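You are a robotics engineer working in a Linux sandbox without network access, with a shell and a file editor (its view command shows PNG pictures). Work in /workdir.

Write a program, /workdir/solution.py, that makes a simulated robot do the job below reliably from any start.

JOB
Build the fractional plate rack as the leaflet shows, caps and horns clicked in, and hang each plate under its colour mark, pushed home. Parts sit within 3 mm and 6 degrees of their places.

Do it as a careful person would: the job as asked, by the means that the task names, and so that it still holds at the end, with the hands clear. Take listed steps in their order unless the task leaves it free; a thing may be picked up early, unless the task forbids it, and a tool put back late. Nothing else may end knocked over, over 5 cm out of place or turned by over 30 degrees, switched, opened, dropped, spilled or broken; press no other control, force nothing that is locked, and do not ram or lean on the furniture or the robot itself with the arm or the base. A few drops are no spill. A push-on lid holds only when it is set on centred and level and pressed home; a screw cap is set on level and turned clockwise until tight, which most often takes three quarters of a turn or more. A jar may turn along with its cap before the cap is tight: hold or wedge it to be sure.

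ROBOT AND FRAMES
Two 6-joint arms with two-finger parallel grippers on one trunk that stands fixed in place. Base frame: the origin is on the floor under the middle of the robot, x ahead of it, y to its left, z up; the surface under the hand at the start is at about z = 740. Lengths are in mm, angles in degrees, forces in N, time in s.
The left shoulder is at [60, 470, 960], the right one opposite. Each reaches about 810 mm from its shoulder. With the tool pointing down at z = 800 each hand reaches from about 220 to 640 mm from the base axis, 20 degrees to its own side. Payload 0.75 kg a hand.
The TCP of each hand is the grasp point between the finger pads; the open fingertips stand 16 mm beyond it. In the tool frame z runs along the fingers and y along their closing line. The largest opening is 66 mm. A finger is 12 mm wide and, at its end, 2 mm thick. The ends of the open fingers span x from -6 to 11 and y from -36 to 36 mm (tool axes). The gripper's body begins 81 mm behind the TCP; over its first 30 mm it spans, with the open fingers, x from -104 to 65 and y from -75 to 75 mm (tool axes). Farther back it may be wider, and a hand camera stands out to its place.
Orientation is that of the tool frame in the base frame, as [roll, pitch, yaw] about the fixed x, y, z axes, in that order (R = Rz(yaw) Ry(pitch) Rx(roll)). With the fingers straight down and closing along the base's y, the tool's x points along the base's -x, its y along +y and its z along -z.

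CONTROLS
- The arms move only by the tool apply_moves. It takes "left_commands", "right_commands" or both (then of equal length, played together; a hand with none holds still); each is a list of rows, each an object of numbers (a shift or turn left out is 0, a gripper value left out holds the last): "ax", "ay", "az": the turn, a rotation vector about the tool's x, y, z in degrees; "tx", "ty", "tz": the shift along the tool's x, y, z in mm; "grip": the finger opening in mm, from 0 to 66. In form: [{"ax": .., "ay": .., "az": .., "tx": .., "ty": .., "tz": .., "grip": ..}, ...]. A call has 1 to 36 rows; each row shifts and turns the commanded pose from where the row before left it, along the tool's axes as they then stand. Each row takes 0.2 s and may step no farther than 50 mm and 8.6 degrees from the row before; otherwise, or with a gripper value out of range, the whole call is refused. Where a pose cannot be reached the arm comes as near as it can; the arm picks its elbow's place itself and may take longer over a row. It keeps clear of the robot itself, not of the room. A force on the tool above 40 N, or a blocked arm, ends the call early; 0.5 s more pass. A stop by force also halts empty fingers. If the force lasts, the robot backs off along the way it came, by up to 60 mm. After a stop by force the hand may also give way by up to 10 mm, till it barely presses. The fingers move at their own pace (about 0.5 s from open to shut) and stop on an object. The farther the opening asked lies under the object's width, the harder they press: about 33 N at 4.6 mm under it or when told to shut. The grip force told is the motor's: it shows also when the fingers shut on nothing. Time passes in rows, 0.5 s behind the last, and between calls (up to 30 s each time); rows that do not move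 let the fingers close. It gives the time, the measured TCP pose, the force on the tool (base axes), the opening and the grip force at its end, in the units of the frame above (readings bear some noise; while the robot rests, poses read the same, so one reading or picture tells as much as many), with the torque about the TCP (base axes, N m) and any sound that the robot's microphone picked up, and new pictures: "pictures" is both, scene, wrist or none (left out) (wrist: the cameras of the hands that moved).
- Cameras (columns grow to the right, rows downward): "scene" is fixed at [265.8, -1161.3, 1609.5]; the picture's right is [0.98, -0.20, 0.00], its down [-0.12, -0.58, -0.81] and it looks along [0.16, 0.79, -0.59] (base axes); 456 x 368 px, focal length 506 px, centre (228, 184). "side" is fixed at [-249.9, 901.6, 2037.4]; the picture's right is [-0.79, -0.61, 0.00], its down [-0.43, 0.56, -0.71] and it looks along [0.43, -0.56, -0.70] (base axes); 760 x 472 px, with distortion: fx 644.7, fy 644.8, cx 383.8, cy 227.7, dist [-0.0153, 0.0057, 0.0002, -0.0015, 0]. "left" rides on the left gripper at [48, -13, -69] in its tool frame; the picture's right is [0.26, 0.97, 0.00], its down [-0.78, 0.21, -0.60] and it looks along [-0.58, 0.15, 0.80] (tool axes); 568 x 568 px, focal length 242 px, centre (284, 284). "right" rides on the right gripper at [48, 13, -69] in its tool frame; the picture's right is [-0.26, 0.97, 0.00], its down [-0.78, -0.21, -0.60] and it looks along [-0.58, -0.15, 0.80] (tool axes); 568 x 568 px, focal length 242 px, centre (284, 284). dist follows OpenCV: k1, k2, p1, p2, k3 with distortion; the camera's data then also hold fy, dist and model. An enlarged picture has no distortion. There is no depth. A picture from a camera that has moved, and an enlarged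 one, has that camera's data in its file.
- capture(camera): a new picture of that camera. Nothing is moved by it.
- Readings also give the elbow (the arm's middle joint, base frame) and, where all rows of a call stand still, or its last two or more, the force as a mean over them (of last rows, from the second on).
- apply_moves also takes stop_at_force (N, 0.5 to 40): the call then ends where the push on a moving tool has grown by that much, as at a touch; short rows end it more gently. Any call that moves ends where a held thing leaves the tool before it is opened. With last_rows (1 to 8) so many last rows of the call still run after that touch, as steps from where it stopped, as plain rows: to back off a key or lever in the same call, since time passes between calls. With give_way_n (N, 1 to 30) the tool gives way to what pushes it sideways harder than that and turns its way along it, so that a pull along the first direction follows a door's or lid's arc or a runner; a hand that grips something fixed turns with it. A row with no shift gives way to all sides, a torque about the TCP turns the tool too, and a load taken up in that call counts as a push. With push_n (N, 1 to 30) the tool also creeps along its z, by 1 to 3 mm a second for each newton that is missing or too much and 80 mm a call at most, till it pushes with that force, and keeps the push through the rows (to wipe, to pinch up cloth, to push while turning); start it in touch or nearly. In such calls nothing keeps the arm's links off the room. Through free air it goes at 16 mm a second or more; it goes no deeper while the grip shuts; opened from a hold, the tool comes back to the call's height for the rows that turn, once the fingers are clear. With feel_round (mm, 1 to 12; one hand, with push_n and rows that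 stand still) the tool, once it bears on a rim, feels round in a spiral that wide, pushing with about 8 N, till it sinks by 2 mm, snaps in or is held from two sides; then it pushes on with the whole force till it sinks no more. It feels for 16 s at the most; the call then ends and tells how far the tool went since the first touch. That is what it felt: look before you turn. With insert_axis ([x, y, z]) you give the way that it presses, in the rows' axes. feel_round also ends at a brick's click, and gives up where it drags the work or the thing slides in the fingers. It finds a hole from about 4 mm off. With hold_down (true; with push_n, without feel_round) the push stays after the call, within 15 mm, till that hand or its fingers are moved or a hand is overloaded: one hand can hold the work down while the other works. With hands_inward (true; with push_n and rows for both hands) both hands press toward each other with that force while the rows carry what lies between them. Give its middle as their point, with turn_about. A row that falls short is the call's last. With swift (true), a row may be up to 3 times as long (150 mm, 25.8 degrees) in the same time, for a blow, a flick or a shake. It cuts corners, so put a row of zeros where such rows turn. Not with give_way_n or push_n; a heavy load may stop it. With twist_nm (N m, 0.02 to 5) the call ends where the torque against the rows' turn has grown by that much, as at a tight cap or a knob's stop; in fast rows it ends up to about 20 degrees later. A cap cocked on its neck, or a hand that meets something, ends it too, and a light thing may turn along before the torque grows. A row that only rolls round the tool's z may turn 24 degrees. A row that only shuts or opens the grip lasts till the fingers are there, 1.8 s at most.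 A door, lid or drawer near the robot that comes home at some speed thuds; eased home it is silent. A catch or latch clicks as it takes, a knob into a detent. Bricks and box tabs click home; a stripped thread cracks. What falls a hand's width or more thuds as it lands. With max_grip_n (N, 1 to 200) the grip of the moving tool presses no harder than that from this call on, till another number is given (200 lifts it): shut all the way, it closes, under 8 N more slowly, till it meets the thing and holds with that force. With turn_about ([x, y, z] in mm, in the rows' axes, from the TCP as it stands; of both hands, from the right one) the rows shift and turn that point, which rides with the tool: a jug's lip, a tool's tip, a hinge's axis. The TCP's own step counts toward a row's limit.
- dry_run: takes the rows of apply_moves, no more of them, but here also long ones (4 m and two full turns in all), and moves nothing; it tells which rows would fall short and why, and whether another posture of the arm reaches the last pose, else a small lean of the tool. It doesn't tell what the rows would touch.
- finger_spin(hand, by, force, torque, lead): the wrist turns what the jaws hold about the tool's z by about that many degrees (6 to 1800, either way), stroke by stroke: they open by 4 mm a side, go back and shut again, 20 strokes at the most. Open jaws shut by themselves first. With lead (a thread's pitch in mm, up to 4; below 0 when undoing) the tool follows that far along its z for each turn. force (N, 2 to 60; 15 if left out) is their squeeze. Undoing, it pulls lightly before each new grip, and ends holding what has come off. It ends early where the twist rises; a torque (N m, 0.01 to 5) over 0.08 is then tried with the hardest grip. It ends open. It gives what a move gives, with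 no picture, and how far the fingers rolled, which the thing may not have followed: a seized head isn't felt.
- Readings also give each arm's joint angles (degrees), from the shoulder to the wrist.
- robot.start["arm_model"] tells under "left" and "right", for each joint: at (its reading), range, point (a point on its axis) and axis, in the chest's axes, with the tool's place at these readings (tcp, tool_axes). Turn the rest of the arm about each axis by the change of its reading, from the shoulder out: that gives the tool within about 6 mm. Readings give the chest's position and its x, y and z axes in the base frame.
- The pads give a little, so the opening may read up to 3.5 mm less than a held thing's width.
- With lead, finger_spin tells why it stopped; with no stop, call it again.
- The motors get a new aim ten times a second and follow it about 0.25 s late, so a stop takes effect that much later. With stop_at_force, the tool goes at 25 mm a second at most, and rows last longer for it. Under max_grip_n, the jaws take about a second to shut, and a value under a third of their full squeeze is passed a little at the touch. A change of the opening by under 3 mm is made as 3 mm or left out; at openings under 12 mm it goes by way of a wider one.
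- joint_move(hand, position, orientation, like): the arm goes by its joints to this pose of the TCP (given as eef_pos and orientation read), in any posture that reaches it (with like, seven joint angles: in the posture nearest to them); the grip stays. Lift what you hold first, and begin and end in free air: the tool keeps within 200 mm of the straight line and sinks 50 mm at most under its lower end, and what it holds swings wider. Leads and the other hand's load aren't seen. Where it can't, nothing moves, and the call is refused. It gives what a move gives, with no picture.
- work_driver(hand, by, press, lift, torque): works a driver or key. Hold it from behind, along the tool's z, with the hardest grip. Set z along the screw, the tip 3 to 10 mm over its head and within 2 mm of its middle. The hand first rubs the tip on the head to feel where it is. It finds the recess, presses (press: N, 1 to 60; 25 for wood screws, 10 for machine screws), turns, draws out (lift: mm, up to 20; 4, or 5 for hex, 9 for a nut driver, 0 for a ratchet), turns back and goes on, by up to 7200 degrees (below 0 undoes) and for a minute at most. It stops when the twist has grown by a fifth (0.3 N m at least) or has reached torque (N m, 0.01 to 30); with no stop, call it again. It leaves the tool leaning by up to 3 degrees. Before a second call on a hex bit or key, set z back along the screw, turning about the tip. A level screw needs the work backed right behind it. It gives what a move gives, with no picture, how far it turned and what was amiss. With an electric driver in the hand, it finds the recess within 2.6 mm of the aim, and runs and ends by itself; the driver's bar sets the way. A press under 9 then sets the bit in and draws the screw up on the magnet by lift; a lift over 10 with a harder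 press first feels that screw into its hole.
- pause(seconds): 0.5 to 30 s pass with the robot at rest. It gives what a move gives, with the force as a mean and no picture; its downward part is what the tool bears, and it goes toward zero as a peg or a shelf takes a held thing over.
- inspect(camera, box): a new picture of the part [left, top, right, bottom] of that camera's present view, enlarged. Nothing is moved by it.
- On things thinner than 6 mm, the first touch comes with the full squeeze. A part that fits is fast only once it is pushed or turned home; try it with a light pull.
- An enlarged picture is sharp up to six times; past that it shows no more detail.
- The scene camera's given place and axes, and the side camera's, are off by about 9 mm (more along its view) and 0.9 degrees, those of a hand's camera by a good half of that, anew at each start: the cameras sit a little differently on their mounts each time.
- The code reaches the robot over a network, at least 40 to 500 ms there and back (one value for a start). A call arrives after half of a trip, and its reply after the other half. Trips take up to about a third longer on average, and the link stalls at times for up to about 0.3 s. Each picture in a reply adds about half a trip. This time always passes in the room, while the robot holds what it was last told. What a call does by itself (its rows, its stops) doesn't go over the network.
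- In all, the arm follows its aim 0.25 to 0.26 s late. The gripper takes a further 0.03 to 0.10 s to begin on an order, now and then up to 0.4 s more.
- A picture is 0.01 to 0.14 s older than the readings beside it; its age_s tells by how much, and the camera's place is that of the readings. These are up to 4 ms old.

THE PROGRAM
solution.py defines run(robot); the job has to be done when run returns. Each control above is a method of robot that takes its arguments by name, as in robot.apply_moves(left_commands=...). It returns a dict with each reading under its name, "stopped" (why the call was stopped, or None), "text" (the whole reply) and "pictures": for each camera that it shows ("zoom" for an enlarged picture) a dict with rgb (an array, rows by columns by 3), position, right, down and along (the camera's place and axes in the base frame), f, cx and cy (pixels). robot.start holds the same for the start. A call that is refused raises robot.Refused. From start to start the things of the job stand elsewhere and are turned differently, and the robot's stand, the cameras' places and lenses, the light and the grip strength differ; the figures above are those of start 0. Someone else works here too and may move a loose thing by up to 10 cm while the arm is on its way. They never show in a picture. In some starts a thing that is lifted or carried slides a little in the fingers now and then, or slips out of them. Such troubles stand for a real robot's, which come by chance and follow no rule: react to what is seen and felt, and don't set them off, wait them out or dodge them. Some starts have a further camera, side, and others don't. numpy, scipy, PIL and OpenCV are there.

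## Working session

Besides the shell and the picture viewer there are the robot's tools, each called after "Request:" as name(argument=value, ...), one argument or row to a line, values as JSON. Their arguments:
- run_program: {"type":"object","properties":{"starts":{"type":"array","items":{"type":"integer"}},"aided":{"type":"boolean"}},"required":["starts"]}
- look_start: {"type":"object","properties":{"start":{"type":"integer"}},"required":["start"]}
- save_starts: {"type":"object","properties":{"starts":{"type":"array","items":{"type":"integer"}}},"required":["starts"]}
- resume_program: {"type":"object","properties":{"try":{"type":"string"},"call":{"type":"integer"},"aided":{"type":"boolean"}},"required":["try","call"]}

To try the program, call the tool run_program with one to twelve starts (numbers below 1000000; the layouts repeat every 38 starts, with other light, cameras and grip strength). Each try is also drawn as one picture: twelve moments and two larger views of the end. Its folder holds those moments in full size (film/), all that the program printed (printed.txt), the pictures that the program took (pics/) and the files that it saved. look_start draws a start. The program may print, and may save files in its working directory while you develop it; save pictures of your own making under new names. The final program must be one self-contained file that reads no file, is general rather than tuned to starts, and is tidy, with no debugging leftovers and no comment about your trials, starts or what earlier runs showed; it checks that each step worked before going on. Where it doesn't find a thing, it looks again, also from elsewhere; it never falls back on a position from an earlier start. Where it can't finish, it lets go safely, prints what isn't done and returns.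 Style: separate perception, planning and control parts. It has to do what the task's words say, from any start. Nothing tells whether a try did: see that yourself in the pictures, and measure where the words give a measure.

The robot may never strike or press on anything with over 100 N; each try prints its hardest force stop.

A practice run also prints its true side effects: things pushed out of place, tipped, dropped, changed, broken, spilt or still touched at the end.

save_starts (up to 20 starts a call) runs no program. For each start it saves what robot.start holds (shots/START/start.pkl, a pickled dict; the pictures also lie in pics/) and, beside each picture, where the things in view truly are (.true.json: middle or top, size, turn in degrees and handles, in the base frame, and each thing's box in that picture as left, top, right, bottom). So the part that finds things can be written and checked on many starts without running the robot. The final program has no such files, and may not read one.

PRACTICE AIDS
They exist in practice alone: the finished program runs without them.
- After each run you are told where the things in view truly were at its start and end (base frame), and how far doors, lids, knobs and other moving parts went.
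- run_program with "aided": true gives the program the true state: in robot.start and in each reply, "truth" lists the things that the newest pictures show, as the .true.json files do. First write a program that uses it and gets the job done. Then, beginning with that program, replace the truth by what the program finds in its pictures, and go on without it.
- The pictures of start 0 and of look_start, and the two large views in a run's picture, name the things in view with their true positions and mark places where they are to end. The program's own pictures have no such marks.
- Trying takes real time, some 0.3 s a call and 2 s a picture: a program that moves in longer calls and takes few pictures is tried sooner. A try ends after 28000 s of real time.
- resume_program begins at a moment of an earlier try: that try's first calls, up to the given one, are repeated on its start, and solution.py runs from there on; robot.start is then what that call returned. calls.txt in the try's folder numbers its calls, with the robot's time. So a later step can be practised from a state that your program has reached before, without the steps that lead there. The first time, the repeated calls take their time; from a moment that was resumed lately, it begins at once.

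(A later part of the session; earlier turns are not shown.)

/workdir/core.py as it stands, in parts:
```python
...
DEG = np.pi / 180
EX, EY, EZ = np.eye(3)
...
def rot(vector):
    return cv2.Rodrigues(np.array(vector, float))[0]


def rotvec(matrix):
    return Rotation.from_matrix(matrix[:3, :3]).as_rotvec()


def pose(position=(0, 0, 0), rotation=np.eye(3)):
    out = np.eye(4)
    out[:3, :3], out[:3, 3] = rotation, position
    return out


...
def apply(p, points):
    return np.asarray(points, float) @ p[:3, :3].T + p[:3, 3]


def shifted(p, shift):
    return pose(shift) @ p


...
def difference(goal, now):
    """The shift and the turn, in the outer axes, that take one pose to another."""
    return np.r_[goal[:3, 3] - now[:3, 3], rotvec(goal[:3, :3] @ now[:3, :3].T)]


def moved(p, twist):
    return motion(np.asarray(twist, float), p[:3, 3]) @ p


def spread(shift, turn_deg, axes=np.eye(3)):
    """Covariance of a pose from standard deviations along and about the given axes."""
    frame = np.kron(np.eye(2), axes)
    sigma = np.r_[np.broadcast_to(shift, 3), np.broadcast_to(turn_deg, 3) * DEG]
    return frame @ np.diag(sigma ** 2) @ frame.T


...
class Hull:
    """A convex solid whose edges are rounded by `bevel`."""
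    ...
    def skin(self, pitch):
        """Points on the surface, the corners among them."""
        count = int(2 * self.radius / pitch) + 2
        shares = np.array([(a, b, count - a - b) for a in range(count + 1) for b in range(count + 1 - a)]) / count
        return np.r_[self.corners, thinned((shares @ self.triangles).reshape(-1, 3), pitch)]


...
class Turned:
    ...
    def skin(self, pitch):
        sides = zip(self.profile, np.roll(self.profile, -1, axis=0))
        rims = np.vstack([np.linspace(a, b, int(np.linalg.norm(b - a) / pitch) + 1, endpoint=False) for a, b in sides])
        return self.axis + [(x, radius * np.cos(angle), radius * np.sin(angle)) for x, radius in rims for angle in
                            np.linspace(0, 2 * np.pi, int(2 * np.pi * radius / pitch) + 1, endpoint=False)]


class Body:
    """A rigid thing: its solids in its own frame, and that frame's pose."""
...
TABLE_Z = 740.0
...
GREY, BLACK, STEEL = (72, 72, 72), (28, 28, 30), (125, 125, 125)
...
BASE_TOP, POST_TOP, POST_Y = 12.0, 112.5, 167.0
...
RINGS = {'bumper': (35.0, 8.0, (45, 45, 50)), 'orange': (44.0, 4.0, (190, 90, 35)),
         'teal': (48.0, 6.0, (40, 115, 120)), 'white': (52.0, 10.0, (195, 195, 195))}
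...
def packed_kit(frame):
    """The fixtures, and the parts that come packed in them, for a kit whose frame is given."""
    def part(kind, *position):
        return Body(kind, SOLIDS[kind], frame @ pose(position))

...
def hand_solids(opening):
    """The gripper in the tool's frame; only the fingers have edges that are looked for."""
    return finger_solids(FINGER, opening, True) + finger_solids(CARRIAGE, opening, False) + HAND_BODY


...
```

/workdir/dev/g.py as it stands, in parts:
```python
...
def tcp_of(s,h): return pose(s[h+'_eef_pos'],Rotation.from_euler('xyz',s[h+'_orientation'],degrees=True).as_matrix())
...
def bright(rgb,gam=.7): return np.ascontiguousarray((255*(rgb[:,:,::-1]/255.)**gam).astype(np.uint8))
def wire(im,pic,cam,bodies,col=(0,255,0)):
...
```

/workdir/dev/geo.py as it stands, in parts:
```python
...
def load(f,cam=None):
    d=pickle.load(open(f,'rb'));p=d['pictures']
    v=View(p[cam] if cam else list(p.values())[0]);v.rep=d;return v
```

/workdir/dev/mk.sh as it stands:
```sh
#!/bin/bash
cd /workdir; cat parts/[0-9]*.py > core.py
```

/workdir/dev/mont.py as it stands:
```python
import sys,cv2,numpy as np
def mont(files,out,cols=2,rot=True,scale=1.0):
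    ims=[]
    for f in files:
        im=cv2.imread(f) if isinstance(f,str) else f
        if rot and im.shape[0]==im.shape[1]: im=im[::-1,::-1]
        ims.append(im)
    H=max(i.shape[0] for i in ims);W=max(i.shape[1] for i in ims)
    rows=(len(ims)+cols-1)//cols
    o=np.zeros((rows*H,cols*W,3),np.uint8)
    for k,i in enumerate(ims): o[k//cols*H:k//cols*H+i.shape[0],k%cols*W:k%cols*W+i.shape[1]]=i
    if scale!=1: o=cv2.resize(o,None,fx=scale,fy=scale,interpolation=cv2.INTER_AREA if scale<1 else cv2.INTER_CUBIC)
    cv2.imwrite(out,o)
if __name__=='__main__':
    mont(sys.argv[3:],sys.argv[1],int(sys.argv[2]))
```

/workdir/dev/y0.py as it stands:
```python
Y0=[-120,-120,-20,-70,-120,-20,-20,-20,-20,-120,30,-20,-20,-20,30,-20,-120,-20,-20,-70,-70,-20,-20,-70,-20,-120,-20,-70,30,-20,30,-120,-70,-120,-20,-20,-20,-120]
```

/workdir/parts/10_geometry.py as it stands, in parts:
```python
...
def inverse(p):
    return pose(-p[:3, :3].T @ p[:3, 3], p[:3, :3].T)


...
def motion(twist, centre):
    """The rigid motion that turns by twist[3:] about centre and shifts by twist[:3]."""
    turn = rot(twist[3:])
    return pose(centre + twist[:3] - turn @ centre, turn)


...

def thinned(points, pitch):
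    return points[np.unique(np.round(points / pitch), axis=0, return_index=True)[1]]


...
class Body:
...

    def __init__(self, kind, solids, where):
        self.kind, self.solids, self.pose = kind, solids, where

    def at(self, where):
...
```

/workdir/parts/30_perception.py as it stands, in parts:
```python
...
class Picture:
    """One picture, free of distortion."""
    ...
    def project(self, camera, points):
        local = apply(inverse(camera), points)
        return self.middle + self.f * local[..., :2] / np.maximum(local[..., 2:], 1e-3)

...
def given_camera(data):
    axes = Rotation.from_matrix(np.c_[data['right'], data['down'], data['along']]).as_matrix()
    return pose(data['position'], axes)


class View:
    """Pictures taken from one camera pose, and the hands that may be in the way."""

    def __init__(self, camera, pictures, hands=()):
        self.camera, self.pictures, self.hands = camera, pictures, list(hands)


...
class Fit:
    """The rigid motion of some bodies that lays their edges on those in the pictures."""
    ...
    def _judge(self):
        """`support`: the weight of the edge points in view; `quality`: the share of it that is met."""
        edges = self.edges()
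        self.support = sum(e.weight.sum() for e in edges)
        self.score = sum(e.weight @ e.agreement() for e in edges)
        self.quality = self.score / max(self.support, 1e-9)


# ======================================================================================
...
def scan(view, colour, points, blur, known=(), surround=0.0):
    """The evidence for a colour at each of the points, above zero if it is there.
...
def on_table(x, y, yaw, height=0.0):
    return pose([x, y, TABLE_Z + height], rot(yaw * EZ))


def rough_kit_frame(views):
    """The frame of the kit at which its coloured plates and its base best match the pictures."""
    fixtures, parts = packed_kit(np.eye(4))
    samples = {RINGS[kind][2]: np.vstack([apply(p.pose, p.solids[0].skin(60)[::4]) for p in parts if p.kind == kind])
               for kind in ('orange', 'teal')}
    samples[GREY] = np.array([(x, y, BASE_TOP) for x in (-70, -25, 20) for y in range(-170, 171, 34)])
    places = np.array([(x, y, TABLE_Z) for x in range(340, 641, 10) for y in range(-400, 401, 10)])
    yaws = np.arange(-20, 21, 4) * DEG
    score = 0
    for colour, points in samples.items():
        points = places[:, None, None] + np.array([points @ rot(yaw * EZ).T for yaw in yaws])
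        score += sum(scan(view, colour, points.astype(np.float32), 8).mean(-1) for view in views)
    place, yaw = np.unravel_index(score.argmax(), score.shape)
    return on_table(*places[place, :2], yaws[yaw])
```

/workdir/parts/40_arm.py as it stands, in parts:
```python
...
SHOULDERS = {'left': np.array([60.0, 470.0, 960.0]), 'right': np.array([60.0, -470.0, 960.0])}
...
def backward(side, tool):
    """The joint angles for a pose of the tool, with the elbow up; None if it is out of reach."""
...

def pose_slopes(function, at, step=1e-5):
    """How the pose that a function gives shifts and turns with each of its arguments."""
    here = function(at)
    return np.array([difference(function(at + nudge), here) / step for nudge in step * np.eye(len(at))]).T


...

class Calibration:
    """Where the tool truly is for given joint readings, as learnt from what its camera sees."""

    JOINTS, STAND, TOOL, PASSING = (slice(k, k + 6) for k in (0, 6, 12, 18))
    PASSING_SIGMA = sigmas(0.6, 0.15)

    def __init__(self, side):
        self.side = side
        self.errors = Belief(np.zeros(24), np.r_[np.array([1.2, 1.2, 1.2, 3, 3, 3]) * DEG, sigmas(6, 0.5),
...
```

```bash
cd /workdir; python3 - <<'E'
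s=open('parts/30_perception.py').read()
a=s.index('def rough_kit_frame')
s=s[:a]+'''def peaks(places, scores, apart, count):
    """The indices of the highest scores whose places lie apart from each other."""
    scores = np.array(scores, float)
    for _ in range(count):
        best = scores.argmax()
        yield best
        scores[np.linalg.norm(places - places[best], axis=1) < apart] = -np.inf


def kit_guesses(views):
    """The frames of the kit at which its plates and its dark parts best match the pictures."""
    _, parts = packed_kit(np.eye(4))
    samples = {RINGS[kind][2]: np.vstack([apply(p.pose, p.solids[0].skin(60)[::4]) for p in parts if p.kind == kind])
               for kind in ('orange', 'teal')}
    samples[GREY] = np.array([(x, y, BASE_TOP) for x in (-70, -25, 20) for y in range(-170, 171, 68)]
                             + [p.position for p in parts if p.kind in ('horn', 'bumper')] * 3)
    places = np.array([(x, y, TABLE_Z) for x in range(340, 641, 10) for y in range(-400, 401, 10)])
    yaws = np.arange(-20, 21, 4) * DEG
    score = 0
    for colour, points in samples.items():
        points = places[:, None, None] + np.array([points @ rot(yaw * EZ).T for yaw in yaws])
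        score += sum(scan(view, colour, points.astype(np.float32), 8).mean(-1) for view in views)
    return [on_table(*places[k, :2], yaws[score[k].argmax()]) for k in peaks(places, score.max(1), 40, 12)]


def match_kit(views, frame):
    """Refines a guess of the kit's frame; also tells how well the kit then fits the pictures."""
    for shift, yaw_deg in ((20, 4), (10, 2)):
        fixtures, parts = packed_kit(frame)
        packed = fixtures + [part for part in parts if part.kind != 'panel']
        fits = [Fit([view], packed, frame[:3, 3], spread([shift, shift, 12], [2, 2, yaw_deg])) for view in views]
        weights = np.array([fit.quality ** 6 * min(fit.support, 500) + 1e-9 for fit in fits])
        twist = weights @ [fit.twist for fit in fits] / weights.sum()
        frame = moved(frame, twist * [1, 1, 0, 0, 0, 1])
    return frame, sum(fit.score for fit in fits) / max(sum(fit.support for fit in fits), 300)
'''
open('parts/30_perception.py','w').write(s)
E
bash dev/mk.sh; cat > /tmp/t.py <<'E'
from g import *
from y0 import Y0
import time
for s in range(0,38):
    d=pickle.load(open(f'shots/{s}/start.pkl','rb'));t=time.time()
    V={c:View(given_camera(p),[Picture(p)],[Body('h',hand_solids(66),tcp_of(d,h)) for h in('left','right')]) for c,p in d['pictures'].items() if c!='side'}
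    qs=[]
    for F in kit_guesses(list(V.values())):
        F,q=match_kit(list(V.values()),F);qs.append(round(q,2))
        if q>.56: break
    print(s,np.round([F[0,3]-490,F[1,3]-Y0[s],rotvec(F)[2]/DEG],1),np.array(qs),round(time.time()-t,1),end=' | ')
E
./py /tmp/t.py
```

```text
0 [-3.6 -4.  -0.2] [0.7] 2.2 | 1 [-2.9  6.1  0.5] [0.73] 1.9 | 2 [-16.   19.9  -1.5] [0.65] 2.1 | 3 [-15.2  -9.8   0.2] [0.68] 2.1 | 4 [-2.1 -0.9  0.1] [0.71] 2.2 | 5 [9.9 8.6 0.8] [0.7] 2.3 | 6 [-10.3   0.1   0.7] [0.71] 2.0 | 7 [-14.4   1.5  -3.7] [0.71] 2.3 | 8 [ 1.2 -0.5  0.5] [0.69] 2.4 | 9 [-4.  -2.8 -0.3] [0.72] 2.2 | 10 [-0.1 14.6 -1. ] [0.72] 2.1 | 11 [-7.8 12.2  1.7] [0.72] 2.3 | 12 [-5.6  5.8  2.8] [0.74] 2.2 | 13 [-4.8 -6.8 -1.2] [0.7] 2.3 | 14 [ 9.6  1.2 -0.7] [0.24 0.71] 3.1 | 15 [12.3 13.7  1.2] [0.67] 2.2 | 16 [-4.9 -1.4 -1.1] [0.69] 2.4 | 17 [ 4.4 10.3 -1.3] [0.67] 2.3 | 18 [ 9.3 -4.1  0.7] [0.71] 2.4 | 19 [ 3.4 -4.7 -0.2] [0.73] 2.4 | 20 [-0.3 -1.9  2.1] [0.71] 2.1 | 21 [6.8 3.5 1.1] [0.69] 2.4 | 22 [2.9 9.1 0.4] [0.68] 2.4 | 23 [ 2.6  3.1 -0.6] [0.72] 2.4 | 24 [26.6  3.2  0. ] [0.72] 2.3 | 25 [-2.5 -1.4  0.9] [0.63] 2.3 | 26 [ 0.5 -5.4  1.9] [0.69] 2.3 | 27 [-12.1   9.9   0.3] [0.71] 2.3 | 28 [15.5 -0.4 -0.1] [0.69] 2.3 | 29 [-4.5 13.9  1.6] [0.73] 2.3 | 30 [ 8.4  2.9 -0.8] [0.66] 2.4 | 31 [-7.4  4.6 -2. ] [0.7] 2.1 | 32 [ 5.7  3.  -0.1] [0.73] 2.4 | 33 [ 4.8 -9.1  1.2] [0.72] 2.0 | 34 [  0.3 -17.3   0.5] [0.68] 2.3 | 35 [9.9 0.7 0.1] [0.7] 2.3 | 36 [13.8  3.3  0. ] [0.73] 2.2 | 37 [-15.8  -5.5   0.3] [0.67] 2.2 | 
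```

```bash
cd /workdir; python3 - <<'E'
s=open('parts/30_perception.py').read()
a=s.index('def match_kit')
s=s[:a]+'''def match_kit(views, frame):
    """Refines a guess of the kit's frame; also tells how well the kit then fits the pictures."""
    level = np.eye(6)[:, [0, 1, 5]]
    for unknown in (spread([20, 20, 0], [0, 0, 4]), spread([8, 8, 0], [0, 0, 1.5])):
        fixtures, parts = packed_kit(frame)
        packed = fixtures + [part for part in parts if part.kind != 'panel']
        information, pull, fits = 1e-9 * np.eye(3), np.zeros(3), []
        for view in views:
            lever = pose_slopes(lambda twist: motion(twist, view.camera[:3, 3]) @ frame, np.zeros(6))
            doubt = lever @ view.doubt @ lever.T
            fits.append(Fit([view], packed, frame[:3, 3], doubt + unknown))
            if fits[-1].good:
                weight = level.T @ np.linalg.inv(doubt + fits[-1].covariance)
                information, pull = information + weight @ level, pull + weight @ fits[-1].twist
        frame = moved(frame, level @ np.linalg.solve(information, pull))
    return frame, sum(fit.score for fit in fits) / max(sum(fit.support for fit in fits), 300)
'''
s=s.replace('''    """Pictures taken from one camera pose, and the hands that may be in the way."""

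    def __init__(self, camera, pictures, hands=()):
        self.camera, self.pictures, self.hands = camera, pictures, list(hands)
''','''    """Pictures taken from one camera pose, the hands that may be in the way, and that pose's covariance."""

    def __init__(self, camera, pictures, hands=(), doubt=None):
        self.camera, self.pictures, self.hands, self.doubt = camera, pictures, list(hands), doubt
''')
s=s.replace('''        self.quality = self.score / max(self.support, 1e-9)
''','''        self.quality = self.score / max(self.support, 1e-9)
        self.good = self.quality > 0.5 and self.support > 12
''')
open('parts/30_perception.py','w').write(s)
s=open('parts/40_arm.py').read()
a=s.index('def pose_slopes');b=s.index('class Calibration')
blk=s[a:b];s=s[:a]+s[b:]
open('parts/40_arm.py','w').write(s)
g=open('parts/10_geometry.py').read()
g=g.replace('def thinned',blk+'def thinned')
g=g.replace('''    def __init__(self, kind, solids, where):
        self.kind, self.solids, self.pose = kind, solids, where
''','''    def __init__(self, kind, solids, where):
        self.kind, self.solids, self.pose = kind, solids, where
''')
open('parts/10_geometry.py','w').write(g)
E
bash dev/mk.sh; cat > /tmp/t.py <<'E'
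from g import *
from y0 import Y0
import time
E=[]
for s in range(0,38):
    d=pickle.load(open(f'shots/{s}/start.pkl','rb'));t=time.time()
    V={c:View(given_camera(p),[Picture(p)],[Body('h',hand_solids(66),tcp_of(d,h)) for h in('left','right')]) for c,p in d['pictures'].items()}
    for c,v in V.items():
        if c in SHOULDERS: T=tcp_of(d,c);v.doubt=Calibration(c).doubt(backward(c,T),inverse(T)@v.camera)+spread(3.5,.25)
        else: v.doubt=spread([5,5,9],.6,v.camera[:3,:3])
    qs=[]
    for F in kit_guesses(list(V.values())):
        F,q=match_kit(list(V.values()),F);qs.append(round(q,2))
        if q>.56: break
    F2,_=match_kit([v for c,v in V.items() if c!='side'],F)
    E.append([[F[0,3]-490,F[1,3]-Y0[s],rotvec(F)[2]/DEG] for F in(F,F2)])
    if len(qs)>1 or q<.6: print(s,qs)
E=np.array(E);print(E.mean(0),E.std(0),abs(E).max(0))
E
./py /tmp/t.py
```

```text
[[-0.16  0.43  0.02]
 [ 0.02  0.41 -0.03]] [[4.99 4.21 0.22]
 [4.96 5.47 0.35]] [[10.63 13.72  0.5 ]
 [10.07 14.91  1.13]]
```

```bash
cd /workdir; cat > /tmp/t.py <<'E'
from g import *
from y0 import Y0
from scipy.optimize import least_squares
# leaflet corners read off start 0's pictures
d=pickle.load(open('shots/0/start.pkl','rb'));fx,pa=packed_kit(pose([490,-120,740]));V={}
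for c in('scene','side'):
    cam=given_camera(d['pictures'][c]);v=View(cam,[Picture(d['pictures'][c])]);f=Fit([v],fx+pa,cam[:3,3],spread(8,.7));v.camera=inverse(f.motion)@cam;V[c]=v
def tri(a,b):
    r=least_squares(lambda P:np.r_[V['scene'].pictures[0].project(V['scene'].camera,P)-a,V['side'].pictures[0].project(V['side'].camera,P)-b],[800,0,900]);return r.x-[490,-120,740],r.fun
print(tri([414,154],[334,87]),tri([334,75],[231,156]))
def leaf(p): return Hull([(x+t,y,z) for x,z in((p[0],1),(p[1],p[2])) for t in(0,3) for y in(-p[3],p[3])],(215,215,210))
ims=[]
for s in (0,2,3,10,5,6,14,19,23,25,4,15):
    d=pickle.load(open(f'shots/{s}/start.pkl','rb'));F=pose([490,Y0[s],740]);fx,pa=packed_kit(F);vs=[]
    for c in('scene','side'):
        cam=given_camera(d['pictures'][c]);v=View(cam,[Picture(d['pictures'][c])]);f=Fit([v],fx+pa,cam[:3,3],spread(8,.7));v.camera=inverse(f.motion)@cam;vs.append(v)
    L=leaf([222,364,284,203])
    fits=[Fit(vs,[Body('l',[L],shifted(F,[0,y,0]))],F[:3,3]+[250,y,0],spread([15,20,.5],[.1,1,3]),pa) for y in range(-120,121,30)];f=max(fits,key=lambda f:f.score)
    print(s,round(f.quality,2),difference(f.pose,F)*[1,1,1,57.3,57.3,57.3]);ims.append(wire(bright(vs[1].pictures[0].rgb,1),vs[1].pictures[0],vs[1].camera,[Body('l',[L],f.pose)]))
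mont([cv2.resize(i,(480,320)) for i in ims],'tmp/a.png',4)
E
./py /tmp/t.py
```

```text
(array([ 376.86, -196.59,  262.3 ]), array([ 0.56, -0.54,  0.61,  0.87])) (array([355.44, 227.75, 271.98]), array([ 2.6 , -2.54,  1.91,  2.71]))
0 0.56 [ -1.13  16.28 -14.37  -0.    -3.26   1.15]
2 0.45 [-31.49 -49.62  -3.18  -0.01  -0.72  -0.79]
3 0.59 [-42.9  111.24 -12.21  -0.    -2.81  -4.01]
10 0.54 [-26.97 -52.52 -10.92   0.    -2.48  -6.36]
5 0.27 [ -3.92 -52.27   4.42  -0.01   1.02   2.26]
6 0.61 [-41.32  88.5   -2.54   0.01  -0.55  -2.33]
14 0.32 [-23.94  85.77  -3.56  -0.02  -0.82  -0.72]
19 0.31 [-25.1   48.08  -3.17   0.01  -0.73  -4.7 ]
23 0.53 [-9.62 15.22 -0.76  0.03 -0.2  -1.13]
25 0.59 [-34.23 158.05  -6.74   0.    -1.52 -11.48]
4 0.48 [-19.48  16.94   8.03  -0.08   1.82   2.89]
15 0.44 [-33.77  89.48   4.18   0.     0.95   0.12]
```

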